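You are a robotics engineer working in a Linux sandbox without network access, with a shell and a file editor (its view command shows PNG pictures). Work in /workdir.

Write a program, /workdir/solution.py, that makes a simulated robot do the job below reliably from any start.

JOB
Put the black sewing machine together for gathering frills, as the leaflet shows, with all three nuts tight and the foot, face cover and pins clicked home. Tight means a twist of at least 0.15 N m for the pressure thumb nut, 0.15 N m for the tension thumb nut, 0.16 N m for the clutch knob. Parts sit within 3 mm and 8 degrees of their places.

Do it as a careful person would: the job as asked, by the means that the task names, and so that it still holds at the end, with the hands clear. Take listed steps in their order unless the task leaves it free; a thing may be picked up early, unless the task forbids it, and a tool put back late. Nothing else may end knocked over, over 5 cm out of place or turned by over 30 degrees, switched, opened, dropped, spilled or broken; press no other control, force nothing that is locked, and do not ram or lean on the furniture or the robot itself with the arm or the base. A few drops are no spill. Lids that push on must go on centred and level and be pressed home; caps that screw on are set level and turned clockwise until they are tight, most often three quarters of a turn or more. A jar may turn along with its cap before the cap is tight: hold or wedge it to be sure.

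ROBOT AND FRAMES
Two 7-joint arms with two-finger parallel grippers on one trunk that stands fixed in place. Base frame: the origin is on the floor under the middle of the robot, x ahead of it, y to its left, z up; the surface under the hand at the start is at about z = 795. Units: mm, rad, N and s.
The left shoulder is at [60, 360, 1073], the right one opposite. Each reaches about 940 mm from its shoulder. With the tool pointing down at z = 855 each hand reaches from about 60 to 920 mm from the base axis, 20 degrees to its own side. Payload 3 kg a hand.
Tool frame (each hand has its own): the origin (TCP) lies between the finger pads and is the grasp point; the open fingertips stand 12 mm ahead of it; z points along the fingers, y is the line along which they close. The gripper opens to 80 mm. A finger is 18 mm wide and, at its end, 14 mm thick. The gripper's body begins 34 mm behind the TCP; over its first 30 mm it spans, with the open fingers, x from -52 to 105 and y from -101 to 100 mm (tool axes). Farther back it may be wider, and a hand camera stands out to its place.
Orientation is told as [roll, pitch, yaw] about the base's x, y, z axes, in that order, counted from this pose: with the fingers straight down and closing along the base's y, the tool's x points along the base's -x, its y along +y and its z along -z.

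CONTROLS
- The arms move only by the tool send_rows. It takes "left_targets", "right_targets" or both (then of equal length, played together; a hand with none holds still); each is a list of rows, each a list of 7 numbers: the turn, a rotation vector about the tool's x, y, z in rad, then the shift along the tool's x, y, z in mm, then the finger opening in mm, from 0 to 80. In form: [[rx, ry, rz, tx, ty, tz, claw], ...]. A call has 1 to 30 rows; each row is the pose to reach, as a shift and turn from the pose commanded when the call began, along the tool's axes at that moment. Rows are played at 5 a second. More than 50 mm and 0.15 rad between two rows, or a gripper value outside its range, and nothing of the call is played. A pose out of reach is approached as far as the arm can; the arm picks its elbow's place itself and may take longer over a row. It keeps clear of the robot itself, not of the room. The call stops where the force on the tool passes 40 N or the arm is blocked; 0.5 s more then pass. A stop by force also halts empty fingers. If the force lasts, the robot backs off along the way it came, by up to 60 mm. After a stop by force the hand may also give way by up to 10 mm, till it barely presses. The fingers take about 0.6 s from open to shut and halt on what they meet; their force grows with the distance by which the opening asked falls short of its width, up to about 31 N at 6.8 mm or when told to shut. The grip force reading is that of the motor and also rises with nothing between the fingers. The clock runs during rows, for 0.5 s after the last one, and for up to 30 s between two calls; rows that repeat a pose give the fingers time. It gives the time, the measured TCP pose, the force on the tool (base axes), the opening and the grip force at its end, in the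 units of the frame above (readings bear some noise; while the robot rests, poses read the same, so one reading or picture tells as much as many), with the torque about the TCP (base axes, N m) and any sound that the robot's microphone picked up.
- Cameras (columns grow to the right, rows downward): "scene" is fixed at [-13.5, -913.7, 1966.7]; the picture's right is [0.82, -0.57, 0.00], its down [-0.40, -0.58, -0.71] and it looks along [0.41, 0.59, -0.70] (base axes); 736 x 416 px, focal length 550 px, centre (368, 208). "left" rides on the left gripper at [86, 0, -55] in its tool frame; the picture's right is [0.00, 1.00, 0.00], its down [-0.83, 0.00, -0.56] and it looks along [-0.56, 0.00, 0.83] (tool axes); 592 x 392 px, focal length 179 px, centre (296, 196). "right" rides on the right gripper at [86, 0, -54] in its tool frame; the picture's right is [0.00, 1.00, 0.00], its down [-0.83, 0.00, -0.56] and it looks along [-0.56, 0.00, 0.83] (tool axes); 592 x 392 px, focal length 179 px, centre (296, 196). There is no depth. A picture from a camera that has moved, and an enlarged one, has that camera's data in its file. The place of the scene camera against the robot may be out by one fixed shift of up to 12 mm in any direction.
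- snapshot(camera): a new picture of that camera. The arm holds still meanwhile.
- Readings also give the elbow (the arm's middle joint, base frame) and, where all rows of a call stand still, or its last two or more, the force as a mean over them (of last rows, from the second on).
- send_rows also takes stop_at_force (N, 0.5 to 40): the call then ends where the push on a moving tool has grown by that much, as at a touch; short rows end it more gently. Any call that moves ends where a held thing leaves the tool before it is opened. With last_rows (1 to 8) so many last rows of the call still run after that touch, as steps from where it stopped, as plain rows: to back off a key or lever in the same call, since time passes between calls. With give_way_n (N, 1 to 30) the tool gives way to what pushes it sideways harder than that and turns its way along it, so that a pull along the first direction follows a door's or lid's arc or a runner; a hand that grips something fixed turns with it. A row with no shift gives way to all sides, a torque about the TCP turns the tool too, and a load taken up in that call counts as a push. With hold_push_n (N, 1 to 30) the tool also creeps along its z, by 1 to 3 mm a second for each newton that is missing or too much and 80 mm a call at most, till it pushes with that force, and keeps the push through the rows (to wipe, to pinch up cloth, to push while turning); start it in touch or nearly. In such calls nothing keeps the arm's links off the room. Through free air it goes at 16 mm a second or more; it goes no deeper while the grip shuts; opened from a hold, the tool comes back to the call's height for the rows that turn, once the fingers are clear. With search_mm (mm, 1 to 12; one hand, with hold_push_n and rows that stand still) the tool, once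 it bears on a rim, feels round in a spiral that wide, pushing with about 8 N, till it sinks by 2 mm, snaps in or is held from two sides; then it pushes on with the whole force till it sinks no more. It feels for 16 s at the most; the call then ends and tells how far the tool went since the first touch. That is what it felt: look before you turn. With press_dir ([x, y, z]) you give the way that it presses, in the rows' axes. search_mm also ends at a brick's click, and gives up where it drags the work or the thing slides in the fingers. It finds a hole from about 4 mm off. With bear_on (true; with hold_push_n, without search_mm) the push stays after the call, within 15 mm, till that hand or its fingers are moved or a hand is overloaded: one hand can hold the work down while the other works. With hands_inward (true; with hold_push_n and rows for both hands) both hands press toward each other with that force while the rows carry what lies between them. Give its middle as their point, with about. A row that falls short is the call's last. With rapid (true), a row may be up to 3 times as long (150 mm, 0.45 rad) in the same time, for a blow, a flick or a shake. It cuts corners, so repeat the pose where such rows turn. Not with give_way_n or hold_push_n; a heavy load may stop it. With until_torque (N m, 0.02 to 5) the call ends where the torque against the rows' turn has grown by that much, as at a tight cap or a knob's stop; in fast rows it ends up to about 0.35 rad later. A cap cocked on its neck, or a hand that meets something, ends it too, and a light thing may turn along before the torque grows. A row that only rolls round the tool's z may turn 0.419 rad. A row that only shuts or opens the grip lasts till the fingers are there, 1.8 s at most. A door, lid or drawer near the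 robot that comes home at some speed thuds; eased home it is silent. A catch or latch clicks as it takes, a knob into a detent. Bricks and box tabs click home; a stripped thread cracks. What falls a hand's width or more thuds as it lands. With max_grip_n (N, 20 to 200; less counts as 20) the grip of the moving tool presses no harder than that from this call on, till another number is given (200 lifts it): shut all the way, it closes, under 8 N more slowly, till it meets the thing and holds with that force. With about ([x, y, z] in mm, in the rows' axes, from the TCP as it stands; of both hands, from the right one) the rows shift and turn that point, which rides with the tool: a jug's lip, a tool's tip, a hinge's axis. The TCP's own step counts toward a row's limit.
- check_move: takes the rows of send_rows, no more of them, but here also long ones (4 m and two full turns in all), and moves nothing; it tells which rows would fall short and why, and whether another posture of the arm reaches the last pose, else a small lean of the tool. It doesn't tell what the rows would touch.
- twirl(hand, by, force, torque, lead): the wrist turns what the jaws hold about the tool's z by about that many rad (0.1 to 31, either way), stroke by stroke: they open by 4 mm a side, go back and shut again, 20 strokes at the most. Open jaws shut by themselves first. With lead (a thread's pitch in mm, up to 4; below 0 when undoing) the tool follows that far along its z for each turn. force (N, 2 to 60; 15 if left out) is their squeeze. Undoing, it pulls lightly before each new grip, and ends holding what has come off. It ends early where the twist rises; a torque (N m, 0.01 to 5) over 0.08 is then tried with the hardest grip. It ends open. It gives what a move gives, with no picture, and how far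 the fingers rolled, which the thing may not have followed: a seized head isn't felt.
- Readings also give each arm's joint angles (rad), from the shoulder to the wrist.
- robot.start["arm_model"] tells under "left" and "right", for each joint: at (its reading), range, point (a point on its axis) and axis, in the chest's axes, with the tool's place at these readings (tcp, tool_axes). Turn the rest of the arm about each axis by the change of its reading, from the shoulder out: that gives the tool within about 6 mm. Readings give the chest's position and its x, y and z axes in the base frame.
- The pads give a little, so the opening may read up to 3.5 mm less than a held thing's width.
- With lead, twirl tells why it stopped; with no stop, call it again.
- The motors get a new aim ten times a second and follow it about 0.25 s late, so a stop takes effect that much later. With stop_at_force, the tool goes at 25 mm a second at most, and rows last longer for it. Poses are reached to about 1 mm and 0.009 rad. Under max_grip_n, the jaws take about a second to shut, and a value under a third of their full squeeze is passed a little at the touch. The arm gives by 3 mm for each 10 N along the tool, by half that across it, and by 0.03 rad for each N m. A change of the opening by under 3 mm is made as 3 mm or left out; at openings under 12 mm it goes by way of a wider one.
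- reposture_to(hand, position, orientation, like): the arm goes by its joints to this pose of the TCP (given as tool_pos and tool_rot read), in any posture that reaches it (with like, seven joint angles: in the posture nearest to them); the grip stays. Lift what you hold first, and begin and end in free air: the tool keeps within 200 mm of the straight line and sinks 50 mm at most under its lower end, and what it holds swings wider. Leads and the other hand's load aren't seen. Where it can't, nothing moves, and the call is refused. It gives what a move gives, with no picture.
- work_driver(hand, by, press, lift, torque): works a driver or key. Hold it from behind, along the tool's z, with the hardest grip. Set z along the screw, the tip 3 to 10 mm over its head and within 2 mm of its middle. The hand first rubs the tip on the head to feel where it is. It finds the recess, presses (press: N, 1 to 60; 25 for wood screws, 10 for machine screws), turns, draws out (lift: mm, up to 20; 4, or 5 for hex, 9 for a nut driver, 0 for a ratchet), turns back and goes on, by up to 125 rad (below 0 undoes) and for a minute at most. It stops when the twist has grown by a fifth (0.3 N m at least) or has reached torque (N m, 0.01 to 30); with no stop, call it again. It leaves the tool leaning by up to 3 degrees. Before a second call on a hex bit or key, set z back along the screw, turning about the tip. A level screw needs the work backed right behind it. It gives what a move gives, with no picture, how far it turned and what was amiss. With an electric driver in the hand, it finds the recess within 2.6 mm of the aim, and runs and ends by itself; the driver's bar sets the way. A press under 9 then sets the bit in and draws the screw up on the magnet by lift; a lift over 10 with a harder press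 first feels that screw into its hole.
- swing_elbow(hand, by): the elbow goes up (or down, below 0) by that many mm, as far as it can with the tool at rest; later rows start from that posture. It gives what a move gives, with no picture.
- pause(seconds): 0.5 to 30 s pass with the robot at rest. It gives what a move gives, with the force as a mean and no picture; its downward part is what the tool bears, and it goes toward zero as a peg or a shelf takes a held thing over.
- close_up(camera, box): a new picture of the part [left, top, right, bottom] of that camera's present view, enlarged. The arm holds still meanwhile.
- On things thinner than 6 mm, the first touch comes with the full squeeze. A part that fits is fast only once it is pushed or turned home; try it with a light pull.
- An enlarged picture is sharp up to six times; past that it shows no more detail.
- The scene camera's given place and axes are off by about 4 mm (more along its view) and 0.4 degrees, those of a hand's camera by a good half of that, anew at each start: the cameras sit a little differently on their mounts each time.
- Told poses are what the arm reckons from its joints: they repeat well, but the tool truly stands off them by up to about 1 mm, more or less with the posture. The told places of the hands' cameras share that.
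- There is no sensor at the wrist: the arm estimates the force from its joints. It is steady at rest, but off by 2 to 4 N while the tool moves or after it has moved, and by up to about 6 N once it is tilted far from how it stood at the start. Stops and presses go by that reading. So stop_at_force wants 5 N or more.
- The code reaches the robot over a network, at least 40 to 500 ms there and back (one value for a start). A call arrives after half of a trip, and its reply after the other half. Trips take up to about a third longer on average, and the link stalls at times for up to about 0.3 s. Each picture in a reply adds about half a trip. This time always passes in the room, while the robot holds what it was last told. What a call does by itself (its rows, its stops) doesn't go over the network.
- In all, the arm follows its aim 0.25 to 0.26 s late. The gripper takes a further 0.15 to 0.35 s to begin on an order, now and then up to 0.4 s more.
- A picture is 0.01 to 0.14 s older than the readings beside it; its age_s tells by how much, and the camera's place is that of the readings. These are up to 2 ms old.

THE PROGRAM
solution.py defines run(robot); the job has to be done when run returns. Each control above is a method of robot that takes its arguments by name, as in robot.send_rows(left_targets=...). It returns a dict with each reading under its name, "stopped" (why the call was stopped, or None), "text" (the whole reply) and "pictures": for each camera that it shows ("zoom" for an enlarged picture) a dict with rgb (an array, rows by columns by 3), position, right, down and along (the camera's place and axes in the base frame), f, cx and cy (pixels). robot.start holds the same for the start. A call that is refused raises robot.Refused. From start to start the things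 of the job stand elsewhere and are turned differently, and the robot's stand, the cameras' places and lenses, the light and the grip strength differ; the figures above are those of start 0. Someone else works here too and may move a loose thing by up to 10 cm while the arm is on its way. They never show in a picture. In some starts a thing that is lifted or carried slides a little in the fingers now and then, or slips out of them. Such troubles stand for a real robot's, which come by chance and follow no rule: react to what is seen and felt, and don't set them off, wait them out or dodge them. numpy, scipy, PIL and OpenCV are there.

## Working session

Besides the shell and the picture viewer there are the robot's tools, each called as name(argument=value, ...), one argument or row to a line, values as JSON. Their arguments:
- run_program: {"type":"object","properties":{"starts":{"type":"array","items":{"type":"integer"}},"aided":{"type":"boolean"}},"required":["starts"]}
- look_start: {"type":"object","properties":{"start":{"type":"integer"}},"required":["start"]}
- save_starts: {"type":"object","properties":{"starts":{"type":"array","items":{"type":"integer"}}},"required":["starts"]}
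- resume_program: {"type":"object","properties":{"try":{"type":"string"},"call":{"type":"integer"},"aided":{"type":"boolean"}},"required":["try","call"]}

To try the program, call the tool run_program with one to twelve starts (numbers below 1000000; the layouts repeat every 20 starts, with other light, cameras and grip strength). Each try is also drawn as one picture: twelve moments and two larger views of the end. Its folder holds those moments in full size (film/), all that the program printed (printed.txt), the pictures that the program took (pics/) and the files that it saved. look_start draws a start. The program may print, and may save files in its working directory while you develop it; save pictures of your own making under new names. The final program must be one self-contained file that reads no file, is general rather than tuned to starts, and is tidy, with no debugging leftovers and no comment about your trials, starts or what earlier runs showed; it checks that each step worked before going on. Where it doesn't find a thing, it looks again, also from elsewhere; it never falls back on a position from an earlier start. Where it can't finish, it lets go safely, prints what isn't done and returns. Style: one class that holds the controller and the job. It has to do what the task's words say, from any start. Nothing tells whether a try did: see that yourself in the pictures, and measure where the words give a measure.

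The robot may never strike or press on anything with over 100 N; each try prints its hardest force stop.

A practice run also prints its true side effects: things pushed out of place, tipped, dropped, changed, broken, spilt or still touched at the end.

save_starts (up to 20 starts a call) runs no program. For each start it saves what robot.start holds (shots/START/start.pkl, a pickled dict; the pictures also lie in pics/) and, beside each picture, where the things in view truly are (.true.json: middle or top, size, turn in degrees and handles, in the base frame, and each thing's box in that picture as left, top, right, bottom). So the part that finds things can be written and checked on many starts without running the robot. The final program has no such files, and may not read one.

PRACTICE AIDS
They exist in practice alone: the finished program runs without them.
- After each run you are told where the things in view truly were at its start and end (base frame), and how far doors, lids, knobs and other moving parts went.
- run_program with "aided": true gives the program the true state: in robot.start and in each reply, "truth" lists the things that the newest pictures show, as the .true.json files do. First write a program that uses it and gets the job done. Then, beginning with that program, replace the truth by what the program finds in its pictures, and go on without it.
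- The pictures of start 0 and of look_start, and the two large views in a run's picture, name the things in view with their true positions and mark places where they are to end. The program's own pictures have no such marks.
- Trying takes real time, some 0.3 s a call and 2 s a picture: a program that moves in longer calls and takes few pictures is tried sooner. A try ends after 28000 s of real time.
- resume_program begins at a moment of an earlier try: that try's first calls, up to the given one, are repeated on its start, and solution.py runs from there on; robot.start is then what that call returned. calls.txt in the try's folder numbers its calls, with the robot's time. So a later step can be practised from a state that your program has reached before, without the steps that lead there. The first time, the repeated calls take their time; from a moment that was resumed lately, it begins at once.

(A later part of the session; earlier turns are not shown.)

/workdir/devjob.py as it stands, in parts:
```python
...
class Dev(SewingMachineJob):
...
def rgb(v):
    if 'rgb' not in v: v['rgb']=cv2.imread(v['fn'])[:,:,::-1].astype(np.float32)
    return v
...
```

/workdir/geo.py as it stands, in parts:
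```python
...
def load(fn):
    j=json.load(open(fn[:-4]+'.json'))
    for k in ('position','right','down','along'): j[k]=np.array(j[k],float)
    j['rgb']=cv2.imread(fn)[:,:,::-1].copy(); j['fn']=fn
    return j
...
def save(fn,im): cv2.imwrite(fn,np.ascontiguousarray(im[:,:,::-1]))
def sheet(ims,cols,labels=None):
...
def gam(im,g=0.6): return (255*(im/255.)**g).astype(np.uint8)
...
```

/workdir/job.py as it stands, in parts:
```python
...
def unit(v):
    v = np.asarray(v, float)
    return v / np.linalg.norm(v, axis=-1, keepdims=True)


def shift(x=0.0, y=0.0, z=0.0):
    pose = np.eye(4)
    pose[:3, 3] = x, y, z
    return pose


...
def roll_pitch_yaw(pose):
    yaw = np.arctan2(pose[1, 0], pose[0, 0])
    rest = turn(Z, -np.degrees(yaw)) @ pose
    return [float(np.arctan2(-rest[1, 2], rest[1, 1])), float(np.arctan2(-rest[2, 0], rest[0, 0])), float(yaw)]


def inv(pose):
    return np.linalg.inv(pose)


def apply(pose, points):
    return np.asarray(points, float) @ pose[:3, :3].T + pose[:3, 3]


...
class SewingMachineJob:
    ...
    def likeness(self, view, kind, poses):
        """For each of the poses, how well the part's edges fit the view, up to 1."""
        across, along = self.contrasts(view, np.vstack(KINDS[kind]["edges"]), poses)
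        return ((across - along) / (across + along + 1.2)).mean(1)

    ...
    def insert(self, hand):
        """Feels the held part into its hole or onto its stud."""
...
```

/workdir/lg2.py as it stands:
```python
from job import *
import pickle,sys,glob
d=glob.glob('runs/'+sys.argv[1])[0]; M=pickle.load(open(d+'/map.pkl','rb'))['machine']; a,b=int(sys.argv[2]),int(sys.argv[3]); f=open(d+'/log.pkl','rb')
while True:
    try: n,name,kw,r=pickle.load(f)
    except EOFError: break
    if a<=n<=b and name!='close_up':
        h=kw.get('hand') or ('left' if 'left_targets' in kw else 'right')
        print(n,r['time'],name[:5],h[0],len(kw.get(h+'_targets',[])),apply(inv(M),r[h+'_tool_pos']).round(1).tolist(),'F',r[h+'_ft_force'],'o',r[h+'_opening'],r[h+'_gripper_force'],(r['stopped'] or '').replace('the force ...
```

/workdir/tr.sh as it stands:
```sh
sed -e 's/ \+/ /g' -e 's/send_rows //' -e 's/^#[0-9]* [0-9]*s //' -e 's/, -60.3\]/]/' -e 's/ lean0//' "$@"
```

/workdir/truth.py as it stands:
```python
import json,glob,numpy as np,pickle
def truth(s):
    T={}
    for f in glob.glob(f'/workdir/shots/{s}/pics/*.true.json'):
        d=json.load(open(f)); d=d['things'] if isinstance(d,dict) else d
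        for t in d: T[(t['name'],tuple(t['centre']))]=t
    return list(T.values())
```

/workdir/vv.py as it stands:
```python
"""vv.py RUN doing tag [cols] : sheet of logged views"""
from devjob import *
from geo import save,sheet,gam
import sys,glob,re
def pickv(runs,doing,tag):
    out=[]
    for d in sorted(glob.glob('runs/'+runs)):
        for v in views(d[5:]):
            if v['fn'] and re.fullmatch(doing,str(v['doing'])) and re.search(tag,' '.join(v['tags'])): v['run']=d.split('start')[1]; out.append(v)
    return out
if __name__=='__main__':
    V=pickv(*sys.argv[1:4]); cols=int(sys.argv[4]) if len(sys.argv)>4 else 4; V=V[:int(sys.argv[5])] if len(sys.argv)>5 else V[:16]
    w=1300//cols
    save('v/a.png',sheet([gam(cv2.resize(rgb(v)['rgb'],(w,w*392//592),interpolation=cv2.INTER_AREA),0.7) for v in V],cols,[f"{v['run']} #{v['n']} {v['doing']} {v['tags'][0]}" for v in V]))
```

View /workdir/v/a.png

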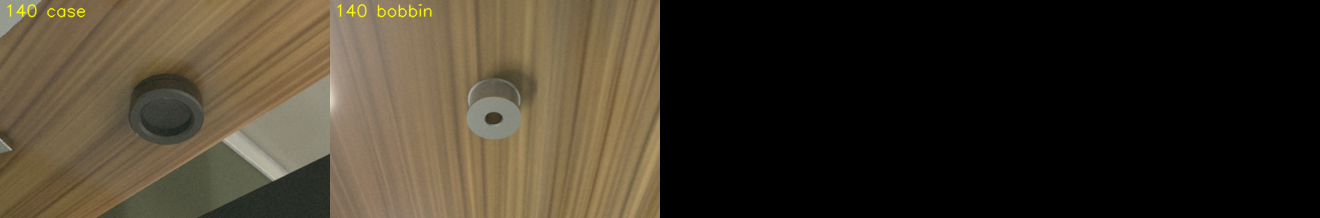

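```bash
cd /workdir && python - <<'EOF'
from vv import *
V=[v for v in pickv('020_start1[45]*','.*','sight pick')]
seen={}
for v in V:
    if v['doing'] not in seen: seen[v['doing']]=v
V=[v for k,v in seen.items() if k not in('disc 2','felt 2')]
w=330
def crop(i): return i[50:342,76:516]
save('v/a.png',sheet([gam(cv2.resize(crop(rgb(v)['rgb']),(w,w*392//592),interpolation=cv2.INTER_AREA),0.7) for v in V],4,[f"{v['run']} {v['doing']}" for v in V]))
EOF
```

```text
(no output)
```

View /workdir/v/a.png

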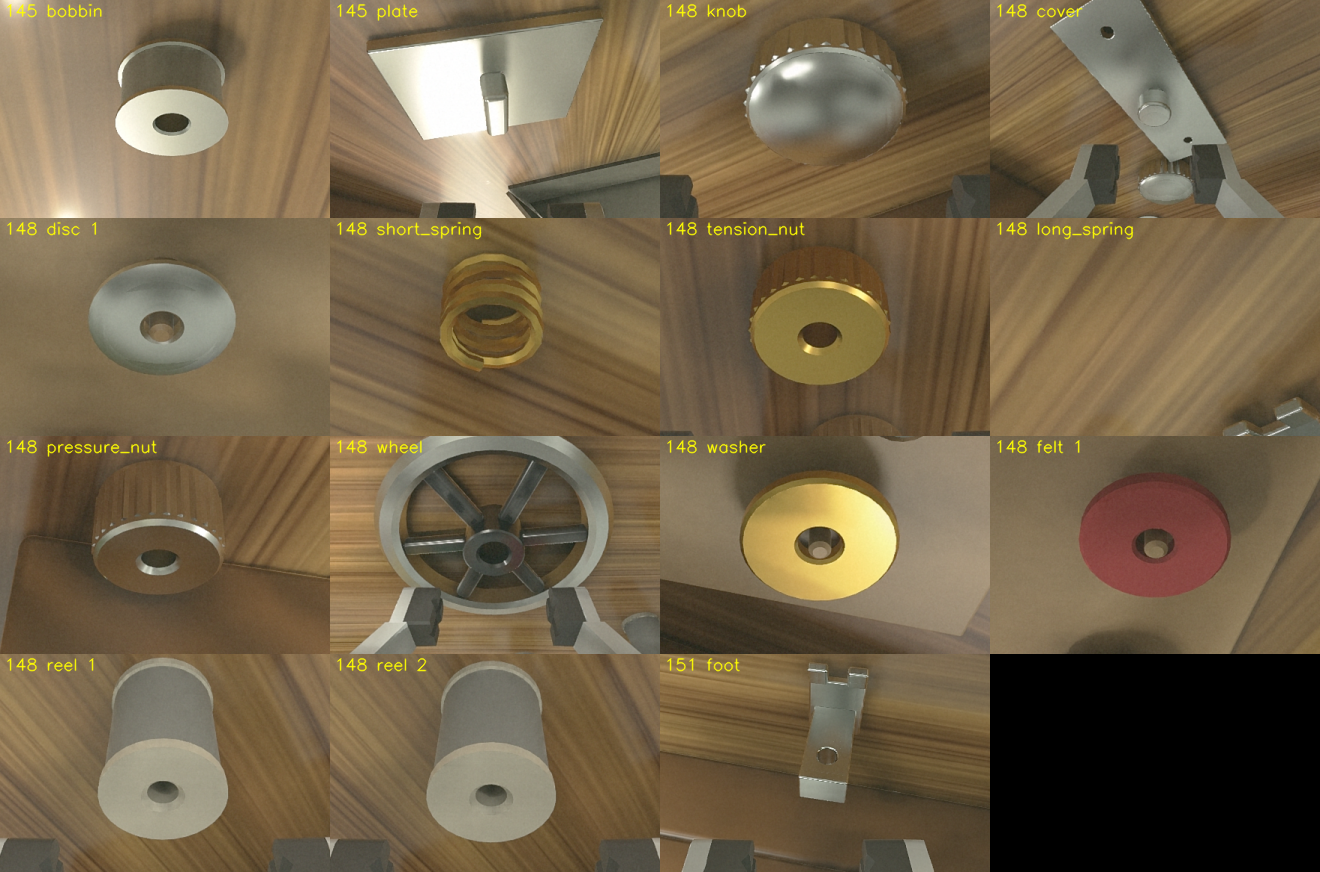

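```bash
cd /workdir && grep -h "plate" runs/0{17,18,19,20}*/trace.txt | sh tr.sh | cut -c1-300 | grep -v "^pick"; grep -n -B3 -A8 REFUSED runs/020_start148/trace.txt | sed 's/ \+/ /g' | cut -c1-220 | head -40; grep -c REFUSED runs/0{17,18,19,20}*/trace.txt
```

```text
!! plate it is not where it was
fit plate l stop(0.2 0.5 4.5|-2 1 2) S3(0.9 0.2 4.1|-2 1 2) stop(0.9 0.2 4.1|-0 1 2) S5(-0.2 0.7 4.0|1 0 1) stop(-0.2 0.6 4.0|-0 1 2)
!! plate it does not go in
!! plate the left arm has no free way there
!! plate the left arm has no free way there
!! plate the left arm has no free way there
GAVE UP plate
end; not done ['case', 'plate', 'foot', 'cover', 'disc 1', 'disc 2', 'short_spring', 'tension_nut', 'long_spring', 'pressure_nut', 'wheel', 'washer', 'knob', 'pin 1', 'pin 2', 'felt 1', 'felt 2', 'reel 1', 'reel 2']
fit plate l stop(-0.2 0.2 3.9|1 -1 -0) S3(0.1 -2.3 -0.3|2 3 -1) free(0.1 -2.3 -0.3|-0 2 4)
fit plate l stop(-0.2 0.5 4.0|-0 1 1) S3(-0.2 -1.0 -0.2|2 2 1) stop(-0.2 -0.6 -0.4|1 2 0)
fit plate l stop(-0.3 0.9 3.8|-0 1 1) S3(1.0 -2.0 -1.2|-1 2 -0) free(1.0 -2.0 -1.2|-2 3 4)
1-#91 165s survey [489.3 420.9 800.5] missing [] low {}
2-#91 165s make_room knob
3-#107 197s pick knob l lean0 [-165.5, 63.9, -60.3] [0.76 1.3 19d] [0.53 1.6 39d] o 40.3
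4: REFUSED reposture_to it found no way there; nothing moved
5: REFUSED reposture_to it found no way there; nothing moved
6: REFUSED reposture_to it found no way there; nothing moved
7: REFUSED reposture_to it found no way there; nothing moved
8-#118 213s >> send_rows left None thud [110.8, 229.5, 124.5]
9-#126 228s pick case l lean20 [-201.9, 327.7, -60.3] o 44.3
10-#126 228s !! case it is not where it was
11-#137 246s pick case l lean20 [-201.8, 326.9, -60.3] o 44.3
12-#137 246s !! case it is not where it was
13-#146 264s pick case l lean20 [-202.2, 326.7, -60.3] o 44.3
14-#146 264s !! case it is not where it was
15-#151 272s GAVE UP case
runs/020_start145/trace.txt:0
runs/020_start148/trace.txt:4
runs/020_start151/trace.txt:1
runs/020_start156/trace.txt:0grep: runs/017*/trace.txt: No such file or directory
grep: runs/018*/trace.txt: No such file or directory
grep: runs/019*/trace.txt: No such file or directory
grep: runs/017*/trace.txt: No such file or directory
grep: runs/018*/trace.txt: No such file or directory
grep: runs/019*/trace.txt: No such file or directory
```

```bash
cd /workdir && python lg2.py 020_start148 100 121; sed -n '105,120p' runs/020_start148/calls.txt | cut -c1-200; sh tr.sh runs/020_start145/trace.txt | cut -c1-200 | head -24
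```

```text
101 189.3 send_ l 9 [-164.4, 63.2, -43.0] F [1.8, -0.3, -0.5] o 56.1 0.0   stop_a=10
102 190.1 send_ l 1 [-164.1, 62.9, -42.9] F [3.1, -0.1, -1.1] o 56.1 0.0  
103 191.7 send_ l 5 [-164.2, 63.1, -46.2] F [1.6, -0.4, -1.9] o 56.1 0.0   stop_a=6
104 193.6 send_ l 2 [-164.1, 63.1, -46.1] F [1.5, -0.6, -2.3] o 40.3 28.6  
106 194.9 send_ l 3 [-164.1, 63.2, -36.0] F [3.9, 0.0, -4.2] o 40.3 29.4  
107 196.6 send_ l 5 [-165.8, 63.7, 33.8] F [1.6, 0.4, -2.0] o 40.3 29.2  
108 199.3 repos l 0 [-121.1, 184.7, 68.2] F [0.9, 1.6, -3.8] o 40.3 29.0  
109 200.4 repos l 0 [-100.3, 260.1, 113.5] F [1.8, 1.7, -5.1] o 40.3 29.3  
110 201.8 repos l 0 [19.4, 272.8, 131.3] F [1.1, 2.0, -5.3] o 40.3 29.3  
111 203.3 send_ l 8 [74.0, 265.1, 208.4] F [2.3, 2.2, -3.7] o 40.3 29.2  
112 204.3 send_ l 14 [80.8, 246.7, 206.2] F [3.6, 0.7, -3.9] o 40.3 29.3  
113 205.4 send_ l 23 [82.8, 218.8, 198.6] F [2.9, 1.1, -4.8] o 40.3 28.9  
114 206.5 send_ l 27 [79.5, 190.1, 191.7] F [3.2, 1.2, -5.0] o 40.3 29.0  
116 208.2 send_ l 5 [105.9, 223.3, 135.2] F [1.7, 2.1, -3.4] o 40.3 28.9  
117 211.7 send_ l 14 [110.7, 229.4, 124.3] F [2.9, 1.8, -3.3] o 40.3 29.4   stop_a=6
118 213.1 send_ l 2 [110.7, 229.3, 124.5] F [3.0, 1.8, -2.2] o 50.5 0.0  thud
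119 214.4 send_ l 4 [106.0, 223.6, 134.1] F [2.4, 2.1, -3.8] o 50.5 0.1  
120 215.8 send_ l 4 [78.9, 190.7, 192.2] F [1.7, 3.3, -2.6] o 50.5 0.2  
105 193.7 s close_up
106 194.9 s send_rows
107 196.6 s send_rows
108 199.3 s reposture_to
109 200.4 s reposture_to
110 201.8 s reposture_to
111 203.3 s send_rows
112 204.3 s send_rows
113 205.4 s send_rows
114 206.5 s send_rows
115 206.6 s close_up
116 208.2 s send_rows
117 211.7 s send_rows
118 213.1 s send_rows
119 214.4 s send_rows
120 215.8 s send_rows
survey [589.7 -80.1 800.4] missing [] low {}
pick case l lean20 [106.7, 473.5] o 44.1
!! case it is not where it was
pick case l lean20 [106.9, 474.1] o 44.1
!! case it is not where it was
pick case l lean20 [106.4, 473.9] o 44.1
!! case it is not where it was
GAVE UP case
pick bobbin l lean15 [-167.0, 480.1] o 32.9
!! bobbin it is not where it was
pick bobbin l lean15 [-166.7, 480.8] [0.34 0.9 0d] [0.94 0.4 50d] o 17.8
fit bobbin l free(0.2 0.7 -3.1|1 1 1)
pick plate l lean31 [215.2, 62.0] [0.39 1.0 13d] [0.67 0.5 62d] o 7.3
!! plate it is not where it was
pick plate l lean15 [224.8, 167.0] [0.88 0.4 25d] [0.77 0.5 50d] o 7.3
fit plate l stop(0.2 0.5 4.5|-2 1 2) S3(0.9 0.2 4.1|-2 1 2) stop(0.9 0.2 4.1|-0 1 2) S5(-0.2 0.7 4.0|1 0 1) stop(-0.2 0.6 4.0|-0 1 2)
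!! plate it does not go in
!! plate the left arm has no free way there
!! plate the left arm has no free way there
!! plate the left arm has no free way there
GAVE UP plate
1379, in work
 self.persist(name, self.advance, lambda: name in self.done)
 ~~~~~~~~~~~~^^^^^^^^^^^^^^^^^^^^^^^^^^^^^^^^^^^^^^^^^^^^^^^
```

```bash
cd /workdir && python - <<'EOF'
import pickle,numpy as np
np.set_printoptions(precision=2,suppress=True,linewidth=190)
f=open('runs/020_start148/log.pkl','rb')
while True:
    try: n,name,kw,r=pickle.load(f)
    except EOFError: break
    if 107<=n<=117 and name!='close_up':
        print(n,name,r['left_joint angles'],np.round(kw.get('like',[]),2),r['left_tool_pos'],r['left_tool_rot'],r['left_elbow'])
        print('    ',[l[:330] for l in r['text'].split('\n') if not l.startswith(('time','left_','right_','chest','left joints','right joints','stops so far','hardest'))])
d=pickle.load(open('shots/0/start.pkl','rb')); print(d['arm_model']['left']['range'])
EOF
```

```text
107 send_rows [0.391, 0.349, -1.011, 2.576, -2.443, -0.471, 1.384] [] [323.5, 484.6, 834.3] [0.002, -0.002, -0.525] [225.0, 368.0, 1355.0]
     []
108 reposture_to [0.436, 0.503, -1.257, 2.402, -2.292, -0.483, 1.705] [ 0.43  0.49 -1.25  2.4  -2.31 -0.47  1.72] [368.2, 605.6, 868.7] [0.232, -0.091, 0.024] [251.0, 358.1, 1338.1]
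     []
109 reposture_to [0.469, 0.602, -1.419, 2.3, -2.182, -0.489, 1.888] [ 0.46  0.58 -1.4   2.29 -2.22 -0.48  1.93] [388.9, 681.0, 914.0] [0.356, -0.257, 0.304] [266.2, 347.0, 1326.0]
     []
110 reposture_to [0.353, 0.469, -1.183, 2.244, -1.73, -0.248, 1.431] [ 0.33  0.45 -1.15  2.23 -1.79 -0.23  1.48] [508.6, 693.7, 931.8] [0.458, -0.487, 0.139] [247.0, 372.0, 1341.1]
     []
111 send_rows [0.499, 0.742, -1.398, 1.883, -2.117, -0.576, 2.082] [] [563.2, 686.1, 1008.9] [0.473, -0.501, 0.138] [296.0, 324.1, 1295.9]
     ['left hand out of reach, approached as far as the arm can: row 4 (row 4: joint 6, 7 at its end (1 is at the shoulder); short by 11.0 mm and 0.017 rad)']
112 send_rows [0.543, 0.738, -1.407, 1.904, -2.107, -0.571, 2.082] [] [570.0, 667.7, 1006.7] [0.463, -0.507, 0.124] [293.0, 313.9, 1298.0]
     ['left hand out of reach, approached as far as the arm can: row 1 (row 1: joint 6, 7 at its end (1 is at the shoulder); short by 11.0 mm and 0.017 rad)']
113 send_rows [0.628, 0.756, -1.443, 1.957, -2.075, -0.572, 2.073] [] [572.0, 639.8, 999.1] [0.456, -0.499, 0.108] [289.0, 294.0, 1295.9]
     ['left hand out of reach, approached as far as the arm can: row 2 (row 2: joint 6, 7 at its end (1 is at the shoulder); short by 29.0 mm and 0.035 rad)']
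114 send_rows [0.716, 0.749, -1.47, 2.014, -2.075, -0.562, 2.087] [] [568.8, 611.1, 992.2] [0.44, -0.492, 0.101] [281.0, 277.0, 1298.9]
     ['left hand out of reach, approached as far as the arm can: row 2 (row 2: joint 6, 7 at its end (1 is at the shoulder); short by 30.0 mm and 0.035 rad)']
116 send_rows [0.482, 0.794, -1.248, 1.932, -1.946, -0.483, 1.97] [] [595.1, 644.3, 935.7] [0.442, -0.492, 0.1] [312.1, 316.0, 1276.0]
     []
117 send_rows [0.442, 0.806, -1.211, 1.915, -1.92, -0.471, 1.948] [] [599.9, 650.4, 924.8] [0.44, -0.492, 0.101] [317.0, 324.1, 1271.0]
     []
[[-2.86234, 2.86234], [-1.72788, 1.72788], [-2.86234, 2.86234], [0.10472, 3.03687], [-2.86234, 2.86234], [-0.57596, 3.12414], [-3.64774, 2.07694]]
```

```bash
cd /workdir && python - <<'EOF'
from job import *
import pickle,numpy as np
np.set_printoptions(precision=2,suppress=True,linewidth=190)
for run in ('020_start145','019_start145','020_start148','020_start151','020_start156'):
  f=open(f'runs/{run}/log.pkl','rb'); M=pickle.load(open(f'runs/{run}/map.pkl','rb'))['machine']; print(run, np.degrees(roll_pitch_yaw(M)[2]))
  k=0
  while True:
    try: n,name,kw,r=pickle.load(f)
    except EOFError: break
    if 'search_mm' in kw and k<2:
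        k+=1
        h='left' if 'left_targets' in kw else 'right'
        print(n,apply(inv(M),r[h+'_tool_pos']),r[h+'_tool_rot'],r[h+'_opening'],r[h+'_moment'],[l[:330] for l in r['text'].split('\n') if not l.startswith(('time','left_','right_','chest','left joints','right joints','stops so far','hardest'))])
EOF
python vv.py '0[12][90]_start145' plate 'check_hold|sight' 4
```

```text
020_start145 -0.07251293857930921
202 [  1.1  143.84  18.43] [-0.014, -0.26, -1.571] 7.0 [0.01, -0.15, -0.06] ['the left tool went since the first touch: [1.0, -0.4, -0.3]', 'stopped in row 10 (left hand): it sank and bears again, or is held from two sides; the commanded pose is now the measured one']
204 [ -0.4  144.44  18.33] [0.007, -0.262, -1.564] 7.0 [0.12, -0.13, -0.07] ['the left tool went since the first touch: [-1.3, 0.6, -0.1]', 'stopped in row 10 (left hand): it sank and bears again, or is held from two sides; the commanded pose is now the measured one']
019_start145 -0.0449451556091698
97 [  1.77 146.35   3.55] [-0.026, -0.366, -2.148] 29.0 [0.11, -0.32, 0.02] ['the left tool went since the first touch: [0.4, 2.7, -2.5]']
99 [  1.67 146.15   3.75] [-0.014, -0.368, -2.166] 29.4 [0.05, -0.28, 0.0] ['the left tool went since the first touch: [-0.1, -0.2, 0.3]', 'stopped in row 10 (left hand): it sank and bears again, or is held from two sides; the commanded pose is now the measured one']
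020_start148 0.011472553325216323
200 [  0.13 139.56  14.79] [0.008, -0.274, -1.572] 7.4 [-0.26, 0.04, 0.07] ['the left tool went since the first touch: [-0.3, -1.8, -4.3]', 'stopped in row 10 (left hand): it sank and bears again, or is held from two sides; the commanded pose is now the measured one']
639 [   1.06 -216.24  146.19] [-1.571, -0.004, 3.138] 33.2 [0.32, -0.08, 0.2] ['the left tool went since the first touch: [1.2, 25.1, -0.8]', 'stopped in row 10 (left hand): it sank and bears again, or is held from two sides; the commanded pose is now the measured one']
020_start151 0.1585853650031474
177 [  0.06 140.75  14.23] [0.009, -0.263, -1.569] 7.2 [-0.32, 0.12, -0.01] ['the left tool went since the first touch: [-0.8, -0.8, -3.9]', 'head pan, tilt: [0.408, 0.908]', 'stopped in row 10 (left hand): it sank and bears again, or is held from two sides; the commanded pose is now the measured one']
502 [-70.13  72.04 117.93] [1.59, 1.059, -1.559] 25.5 [0.03, 0.12, 0.64] ['the right tool went since the first touch: [0.2, -0.1, -0.1]', 'head pan, tilt: [0.408, 0.908]', 'stopped in row 10 (right hand): it sank and bears again, or is held from two sides; the commanded pose is now the measured one']
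020_start156 0.011046394458436313
189 [  0.06 139.07  13.35] [-0.009, -0.26, -1.573] 7.3 [-0.21, -0.22, 0.09] ['the left tool went since the first touch: [1.7, -2.9, -4.8]', 'stopped in row 10 (left hand): it sank and bears again, or is held from two sides; the commanded pose is now the measured one']
241 [-12.66  78.37  26.05] [0.0, -1.011, 0.003] 13.0 [-0.22, 0.22, -0.23] ['the right tool went since the first touch: [7.8, -0.3, 0.0]', 'stopped in row 10 (right hand): it sank and bears again, or is held from two sides; the commanded pose is now the measured one']
```

View /workdir/v/a.png

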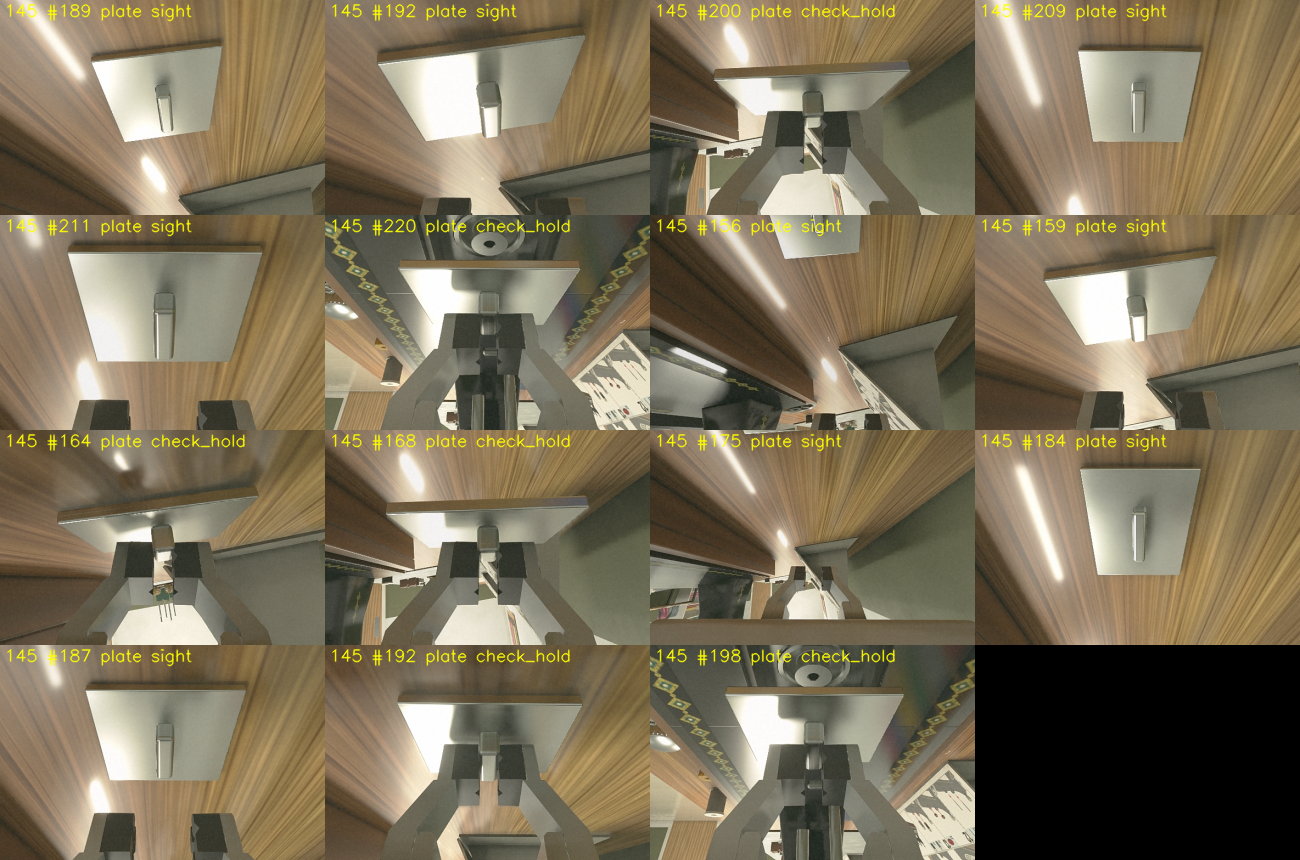

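```bash
cd /workdir && python - <<'EOF'
from vv import *
V=pickv('020_start151','.*','^check_hold')
P=[]
for a,b in zip(V,V[1:]):
    if a['tags'][1]=='pick' and b['tags'][1]!='pick' and a['doing']==b['doing']: P.append((a,b))
print(len(P))
w=215
ims=[];lab=[]
for a,b in P[:18]:
    for v in (a,b):
        ims.append(gam(cv2.resize(rgb(v)['rgb'][:,80:512],(w,w*392//432),interpolation=cv2.INTER_AREA),0.7)); lab.append(f"{v['doing']}")
save('v/a.png',sheet(ims,6,lab))
EOF
```

```text
21
```

View /workdir/v/a.png

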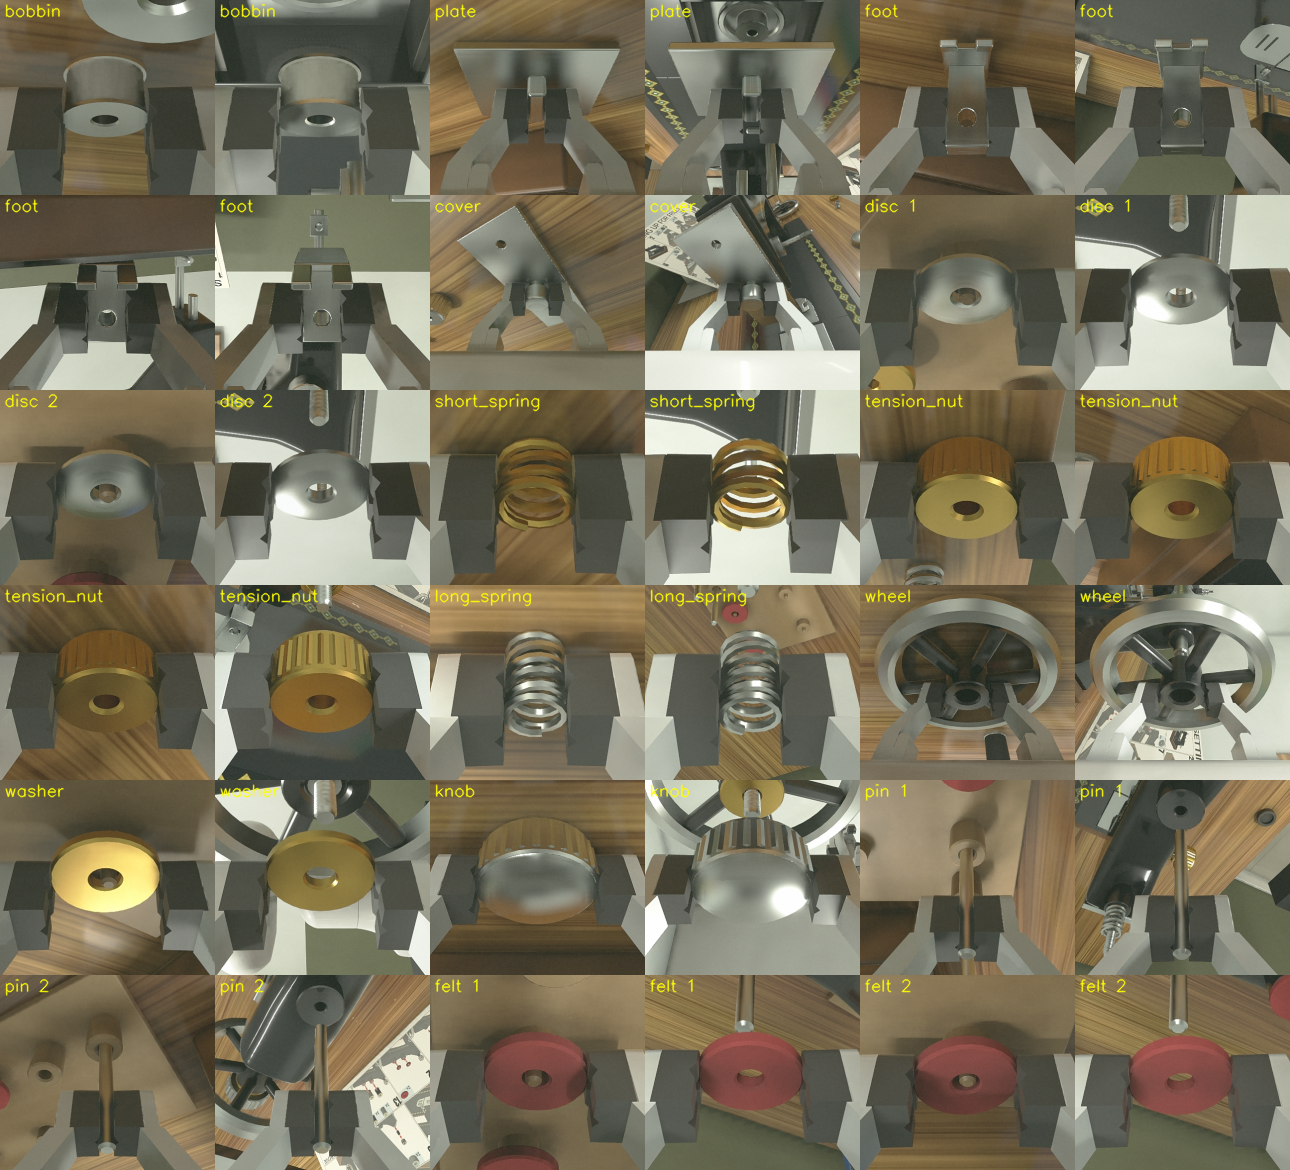

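```bash
cd /workdir && cat > t_hold.py <<'EOF'
from vv import *
J=Dev.__new__(Dev)
def meas(v):
    name,hold=v['held'][v['hand']]; kind=NAMES[name]; pose=v['tool']@inv(hold); rgb(v)
    edges=np.vstack(KINDS[kind]['edges'])
    ray=unit((pose-v['pose'])[:3,3]); up=np.cross(v['tool'][:3,1],ray)
    S=np.arange(-8,8.01,0.2); side=v['tool'][:3,1]
    poses=[shift(*(up*s+side*t))@pose for s in S for t in(-0.6,-0.3,0,0.3,0.6)]
    L=J.likeness(v,kind,poses).reshape(-1,5).max(1)
    return S[L.argmax()],L.max(),L[np.abs(S)<1.05].max()
if __name__=='__main__':
  V=pickv(sys.argv[1],'.*','^check_hold')
  out={}
  for a,b in zip(V,V[1:]):
    if a['tags'][1]=='pick' and b['tags'][1]!='pick' and a['doing']==b['doing'] and a['run']==b['run']:
        p,q=meas(a),meas(b); out.setdefault(NAMES[a['doing']],[]).append(f"{a['run']}:{p[0]:.1f}>{q[0]:.1f}({min(p[1],q[1]):.2f})"); del a['rgb'],b['rgb']
  for k,x in out.items(): print(k,*x)
EOF
python t_hold.py '0[12][0789]_*'
```

```text
Traceback (most recent call last):
  File "/workdir/t_hold.py", line 12, in <module>
    V=pickv(sys.argv[1],'.*','^check_hold')
  File "/workdir/vv.py", line 8, in pickv
    for v in views(d[5:]):
             ~~~~~^^^^^^^
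  File "/workdir/devjob.py", line 44, in views
    d=glob.glob(f'/workdir/runs/{run}')[0]; f=open(d+'/views.log','rb'); out=[]; fs=sorted(glob.glob(d+'/pics/*zoom.png'),key=lambda f:int(f.split('/')[-1].split('_')[0]))
                                              ~~~~^^^^^^^^^^^^^^^^^^^^^
FileNotFoundError: [Errno 2] No such file or directory: '/workdir/runs/010_start0/views.log'
```

```bash
cd /workdir && python t_hold.py '01[789]_*'; python t_hold.py '020_*'
```

```text
bobbin 145:0.0>0.6(0.69) 151:-0.4>-0.6(0.56)
plate 145:-0.8>-6.2(0.18) 145:0.0>5.8(0.45) 148:0.0>-0.2(0.47) 151:0.2>-0.8(0.49) 156:-0.2>-0.4(0.50)
knob 148:0.8>0.0(0.40) 148:-0.6>-1.4(0.30) 151:-0.6>0.0(0.47) 156:-0.6>-0.6(0.24) 156:0.0>-1.6(0.34)
cover 148:-0.2>1.0(0.46) 151:-0.4>0.8(0.52) 156:-0.4>-0.8(0.50)
disc 148:0.6>-0.2(0.46) 148:0.2>-0.2(0.46) 148:0.4>-0.2(0.42) 151:-0.2>-0.4(0.47) 151:0.2>-0.2(0.43) 156:-0.2>-0.8(0.44) 156:0.4>-1.0(0.34)
short_spring 148:1.4>-0.6(0.46) 151:0.4>1.8(0.54) 156:-0.4>-1.2(0.50)
tension_nut 148:-0.2>-0.8(0.72) 151:0.4>0.0(0.64) 151:0.2>2.2(0.52) 156:0.0>-1.0(0.78)
long_spring 148:-1.0>-0.6(0.54) 151:-0.4>-0.2(0.47) 156:-0.8>-0.4(0.48)
pressure_nut 148:0.0>0.0(0.49) 148:-0.4>1.0(0.67) 156:0.0>0.0(0.73)
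wheel 148:0.4>0.0(0.56) 151:0.8>0.0(0.46) 156:1.0>0.0(0.53)
washer 148:-0.4>-0.4(0.71) 151:0.0>0.2(0.71) 156:-0.4>0.6(0.61) 156:-0.2>-1.4(0.69)
pin 148:-5.0>-5.0(0.42) 148:-5.0>-4.8(0.43) 151:-4.8>-4.6(0.40) 151:-6.0>-5.2(0.50) 156:-5.0>-5.0(0.40) 156:-6.4>-5.4(0.38)
felt 148:-0.2>0.2(0.38) 148:-0.6>0.2(0.37) 151:-0.2>-0.2(0.46) 151:-1.4>-1.4(0.41) 156:-0.6>-1.0(0.42) 156:-1.0>-1.0(0.45)
reel 148:-0.4>-0.8(0.61) 148:-0.4>-0.4(0.49) 151:5.2>6.4(0.12) 151:0.0>0.0(0.45) 151:0.0>0.2(0.54) 156:0.0>-0.2(0.44) 156:-0.2>-0.6(0.39)
foot 151:-5.8>-6.6(0.05) 151:0.2>0.6(0.55) 156:0.0>0.4(0.58) 156:2.4>2.4(0.50)Traceback (most recent call last):
  File "/workdir/t_hold.py", line 12, in <module>
    V=pickv(sys.argv[1],'.*','^check_hold')
  File "/workdir/vv.py", line 8, in pickv
    for v in views(d[5:]):
             ~~~~~^^^^^^^
  File "/workdir/devjob.py", line 44, in views
    d=glob.glob(f'/workdir/runs/{run}')[0]; f=open(d+'/views.log','rb'); out=[]; fs=sorted(glob.glob(d+'/pics/*zoom.png'),key=lambda f:int(f.split('/')[-1].split('_')[0]))
                                              ~~~~^^^^^^^^^^^^^^^^^^^^^
FileNotFoundError: [Errno 2] No such file or directory: '/workdir/runs/017_start100/views.log'
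```

```bash
cd /workdir && python - <<'EOF'
import pickle,numpy as np
for run in ('020_start156','020_start148'):
  f=open(f'runs/{run}/log.pkl','rb'); k=0
  while True:
    try: n,name,kw,r=pickle.load(f)
    except EOFError: break
    if name=='twirl' and (r['fingers rolled']<12 or k<1) or 'until_torque' in kw:
        k+=1
        h=kw.get('hand') or ('left' if 'left_targets' in kw else 'right')
        print(n,name,r[h+'_opening'],{k:v for k,v in r.items() if not k.startswith(('left_','right_','chest','text','time','left joints','right joints','stops so','hardest','head'))})
EOF
python - <<'EOF'
import sys; sys.path.insert(0,'/workdir')
from truth import truth
S={}
for t in truth(0): S[t['name']]=t['size']
print(S)
EOF
cat t_seat.py
```

```text
410 twirl 40.8 {'stopped': None, 'fingers rolled': 12.497, 'strokes': 5}
413 twirl 40.8 {'stopped': 'the twist at the wrist rose to the torque asked for', 'fingers rolled': 0.384, 'strokes': 2}
415 send_rows 25.5 {'stopped': 'stopped in row 2 (left hand): the torque grew by the amount asked; the commanded pose is now the measured one', 'stopped in row 2 (left hand)': 'the torque grew by the amount asked; the commanded pose is now the measured one'}
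474 twirl 37.7 {'stopped': 'the twist at the wrist rose to the torque asked for', 'fingers rolled': 2.601, 'strokes': 3}
476 send_rows 23.4 {'stopped': 'stopped in row 3 (left hand): the torque grew by the amount asked; the commanded pose is now the measured one', 'stopped in row 3 (left hand)': 'the torque grew by the amount asked; the commanded pose is now the measured one'}
642 twirl 61.6 {'stopped': 'the twist at the wrist rose to the torque asked for', 'fingers rolled': 1.937, 'strokes': 3}
644 send_rows 40.3 {'stopped': 'stopped in row 2 (right hand): the torque grew by the amount asked; the commanded pose is now the measured one', 'stopped in row 2 (right hand)': 'the torque grew by the amount asked; the commanded pose is now the measured one'}
497 twirl 41.2 {'stopped': None, 'fingers rolled': 12.497, 'strokes': 5}
500 twirl 40.3 {'stopped': 'the twist at the wrist rose to the torque asked for', 'fingers rolled': 3.63, 'strokes': 8}
502 send_rows 25.1 {'stopped': 'stopped in row 3 (left hand): the torque grew by the amount asked; the commanded pose is now the measured one', 'stopped in row 3 (left hand)': 'the torque grew by the amount asked; the commanded pose is now the measured one'}
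605 twirl 37.2 {'stopped': None, 'fingers rolled': 10.908, 'strokes': 8}
607 send_rows 23.9 {'stopped': 'stopped in row 2 (left hand): the torque grew by the amount asked; the commanded pose is now the measured one', 'stopped in row 2 (left hand)': 'the torque grew by the amount asked; the commanded pose is now the measured one'}
711 twirl 7.4 {'stopped': 'the grip shut on nothing', 'heard': 'thud', 'fingers rolled': 3.142, 'strokes': 2}
{'bobbin case': [31.0, 31.0, 11.0], 'wound bobbin': [19.0, 20.0, 12.0], 'bobbin cover plate': [67.0, 63.0, 14.0], 'tension disc': [26.0, 26.0, 4.0], 'short spring': [16.0, 16.0, 12.0], 'spoked hand wheel': [130.0, 130.0, 27.0], 'clutch washer': [31.0, 31.0, 4.0], 'spool felt': [28.0, 29.0, 4.0], 'cotton reel': [30.0, 32.0, 42.0], 'gathering foot': [18.0, 32.0, 32.0], 'face cover': [122.0, 44.0, 23.0], 'pressure thumb nut': [24.0, 24.0, 16.0], 'tension thumb nut': [26.0, 26.0, 13.0]}
from vv import *
from fake import Fake
from collections import defaultdict
J=SewingMachineJob(Fake(0)); R=defaultdict(list)
for v in pickv(sys.argv[1],'.*','^(fit|on_seat)'):
    n=v['doing']; kind=NAMES[n]; S=v['machine']@STEPS[n]['seat']; rgb(v)
    if kind in('foot',): continue
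    S=S@turn(Z,STEPS[n].get('rolls',[0])[0]); edges=np.vstack(KINDS[kind]['edges'])
    ds=np.arange(-3,STEPS[n]['meets']+1,0.5); g=np.array([shift(x,y) for x in np.arange(-3,4)*0.5 for y in np.arange(-3,4)*0.5]); o=[]
    for d in ds:
        a,b=J.contrasts(v,edges,S@shift(z=d)@g); s=((a-b)/(a+b+1.2)).mean(1); o.append((s.max()-0.02*np.linalg.norm(g[s.argmax()][:2,3]),*g[s.argmax()][:2,3]))
    o=np.array(o); k=o[:,0].argmax(); far=o[np.abs(ds-ds[k])>4,0]
    R[n].append(f"{v['run']}:{ds[k]:.1f}({o[k,1]:.1f},{o[k,2]:.1f}) {o[k,0]:.2f}/{far.max() if len(far) else 0:.2f}")
for n in R: print(n.ljust(13),'  '.join(R[n]))
```

```bash
cd /workdir && python - <<'EOF'
from job import *
import pickle,glob
D=[];E=[];T=[]
for d in sorted(glob.glob('runs/0[12][90]_*/log.pkl')):
  f=open(d,'rb'); 
  while True:
    try: n,name,kw,r=pickle.load(f)
    except EOFError: break
    if name=='reposture_to':
        h=kw['hand']; dq=np.abs(np.array(kw['like'])-r[h+'_joint angles']); e=np.linalg.norm(np.array(kw['position'])-r[h+'_tool_pos'])
        D.append(dq.max()); E.append(e)
        if dq.max()>0.45 or e>5: print(d[5:17],n,round(e,1),np.round(kw['like'],2),np.round(r[h+'_joint angles'],2))
    elif 'out of reach' in r['text']: print(d[5:17],n,[l[:200] for l in r['text'].split('\n') if 'out of reach' in l])
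print(len(D),np.percentile(D,[50,90,99,100]),np.percentile(E,[50,90,99,100]))
EOF
```

```text
019_start145 163 214.7 [-0.31 -0.83  0.76  2.53  0.79  1.05 -0.76] [-0.85 -0.62  1.56  2.59  1.43  0.62 -1.24]
019_start156 134 328.1 [-0.98  0.88  1.6   1.64 -0.54  1.51 -1.55] [-0.87  1.24  1.17  1.86 -0.94  1.03 -1.53]
019_start156 136 327.7 [-0.98  0.88  1.6   1.64 -0.53  1.51 -1.56] [-0.86  1.23  1.17  1.85 -0.94  1.03 -1.54]
019_start156 138 327.5 [-0.97  0.87  1.59  1.63 -0.52  1.51 -1.56] [-0.86  1.23  1.17  1.85 -0.93  1.03 -1.54]
019_start156 140 327.2 [-0.97  0.87  1.59  1.63 -0.52  1.52 -1.57] [-0.86  1.23  1.16  1.85 -0.92  1.03 -1.54]
019_start156 142 327.0 [-0.97  0.87  1.58  1.63 -0.52  1.52 -1.57] [-0.85  1.22  1.16  1.85 -0.92  1.04 -1.55]
019_start156 144 311.4 [-0.63 -0.25  0.64  2.28  0.31  1.28 -1.84] [-0.86  1.18  1.14  1.88 -0.92  0.97 -1.55]
019_start156 146 302.8 [-0.45 -0.22  0.48  2.29  0.24  1.23 -1.78] [-0.86  1.14  1.11  1.91 -0.89  0.9  -1.57]
019_start156 148 309.2 [-0.6  -0.26  0.61  2.29  0.31  1.25 -1.84] [-0.85  1.09  1.08  1.95 -0.87  0.82 -1.57]
019_start156 150 369.8 [-0.37 -0.46  0.36  2.36  0.44  1.28 -1.82] [-0.85  1.05  1.05  1.98 -0.85  0.74 -1.58]
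019_start156 152 364.0 [-0.67 -0.54  0.61  2.35  0.57  1.35 -1.93] [-0.86  1.01  1.04  2.02 -0.81  0.68 -1.6 ]
019_start156 154 432.8 [-0.24 -0.37  0.29  2.15 -0.23  1.49 -0.44] [-0.85  0.96  1.    2.07 -0.82  0.58 -1.56]
019_start156 156 519.0 [-0.13 -0.62  0.15  2.18 -0.12  1.62 -0.23] [-0.86  0.95  0.99  2.09 -0.83  0.52 -1.52]
019_start156 158 432.6 [-0.24 -0.39  0.27  2.17 -0.23  1.45 -0.42] [-0.84  0.91  0.95  2.12 -0.84  0.43 -1.47]
019_start156 160 433.5 [-0.23 -0.4   0.26  2.18 -0.23  1.42 -0.41] [-0.82  0.87  0.92  2.15 -0.86  0.35 -1.4 ]
019_start156 162 434.8 [-0.23 -0.41  0.25  2.19 -0.24  1.4  -0.39] [-0.8   0.84  0.88  2.17 -0.88  0.28 -1.33]
020_start148 20 0.9 [-0.49 -0.68 -0.31  2.37 -1.34 -0.43 -1.96] [ 0.04 -0.84 -0.58  2.27 -1.9  -0.09 -1.61]
020_start148 21 0.3 [-0.14 -0.62 -0.45  2.53  0.1  -0.38 -2.29] [ 0.3  -0.74 -0.57  2.43  0.88 -0.5  -3.15]
020_start148 111 ['left hand out of reach, approached as far as the arm can: row 4 (row 4: joint 6, 7 at its end (1 is at the shoulder); short by 11.0 mm and 0.017 rad)']
020_start148 112 ['left hand out of reach, approached as far as the arm can: row 1 (row 1: joint 6, 7 at its end (1 is at the shoulder); short by 11.0 mm and 0.017 rad)']
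020_start148 113 ['left hand out of reach, approached as far as the arm can: row 2 (row 2: joint 6, 7 at its end (1 is at the shoulder); short by 29.0 mm and 0.035 rad)']
020_start148 114 ['left hand out of reach, approached as far as the arm can: row 2 (row 2: joint 6, 7 at its end (1 is at the shoulder); short by 30.0 mm and 0.035 rad)']
020_start148 715 360.1 [-1.43 -0.29  1.36  2.02 -0.46  1.13 -0.95] [-1.29 -1.32  1.89  1.96 -0.08  1.53 -0.66]
020_start148 716 182.1 [-1.19 -1.16  1.6   1.97 -0.31  1.61 -0.86] [-1.29 -1.31  1.89  1.96 -0.08  1.53 -0.67]
020_start148 717 181.9 [-1.19 -1.15  1.6   1.96 -0.31  1.61 -0.87] [-1.29 -1.31  1.89  1.96 -0.08  1.52 -0.67]
020_start148 718 181.3 [-1.18 -1.15  1.6   1.96 -0.31  1.61 -0.87] [-1.29 -1.3   1.89  1.97 -0.08  1.52 -0.68]
020_start151 461 31.6 [ 0.62  0.29  0.14  2.27 -0.3   0.82  0.08] [ 0.5   0.32  0.27  2.31 -0.28  0.63  0.28]
020_start151 899 74.3 [-0.02 -0.09  0.15  2.42  1.14  1.28  0.55] [-0.04 -0.3   0.08  2.51  0.9   1.27  0.78]
020_start151 1026 ['right hand out of reach, approached as far as the arm can: row 15 (row 15: joint 7 at its end (1 is at the shoulder); short by 1.0 mm and 0.105 rad)']
020_start156 418 ['left hand out of reach, approached as far as the arm can: row 12 (row 12: joint 2, 7 at its end (1 is at the shoulder); short by 1.0 mm and 0.052 rad)']
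1856 [0.02070116 0.06880871 0.41510046 1.56655   ] [  0.5298246    0.89658949 181.57050538 518.96040148]
```

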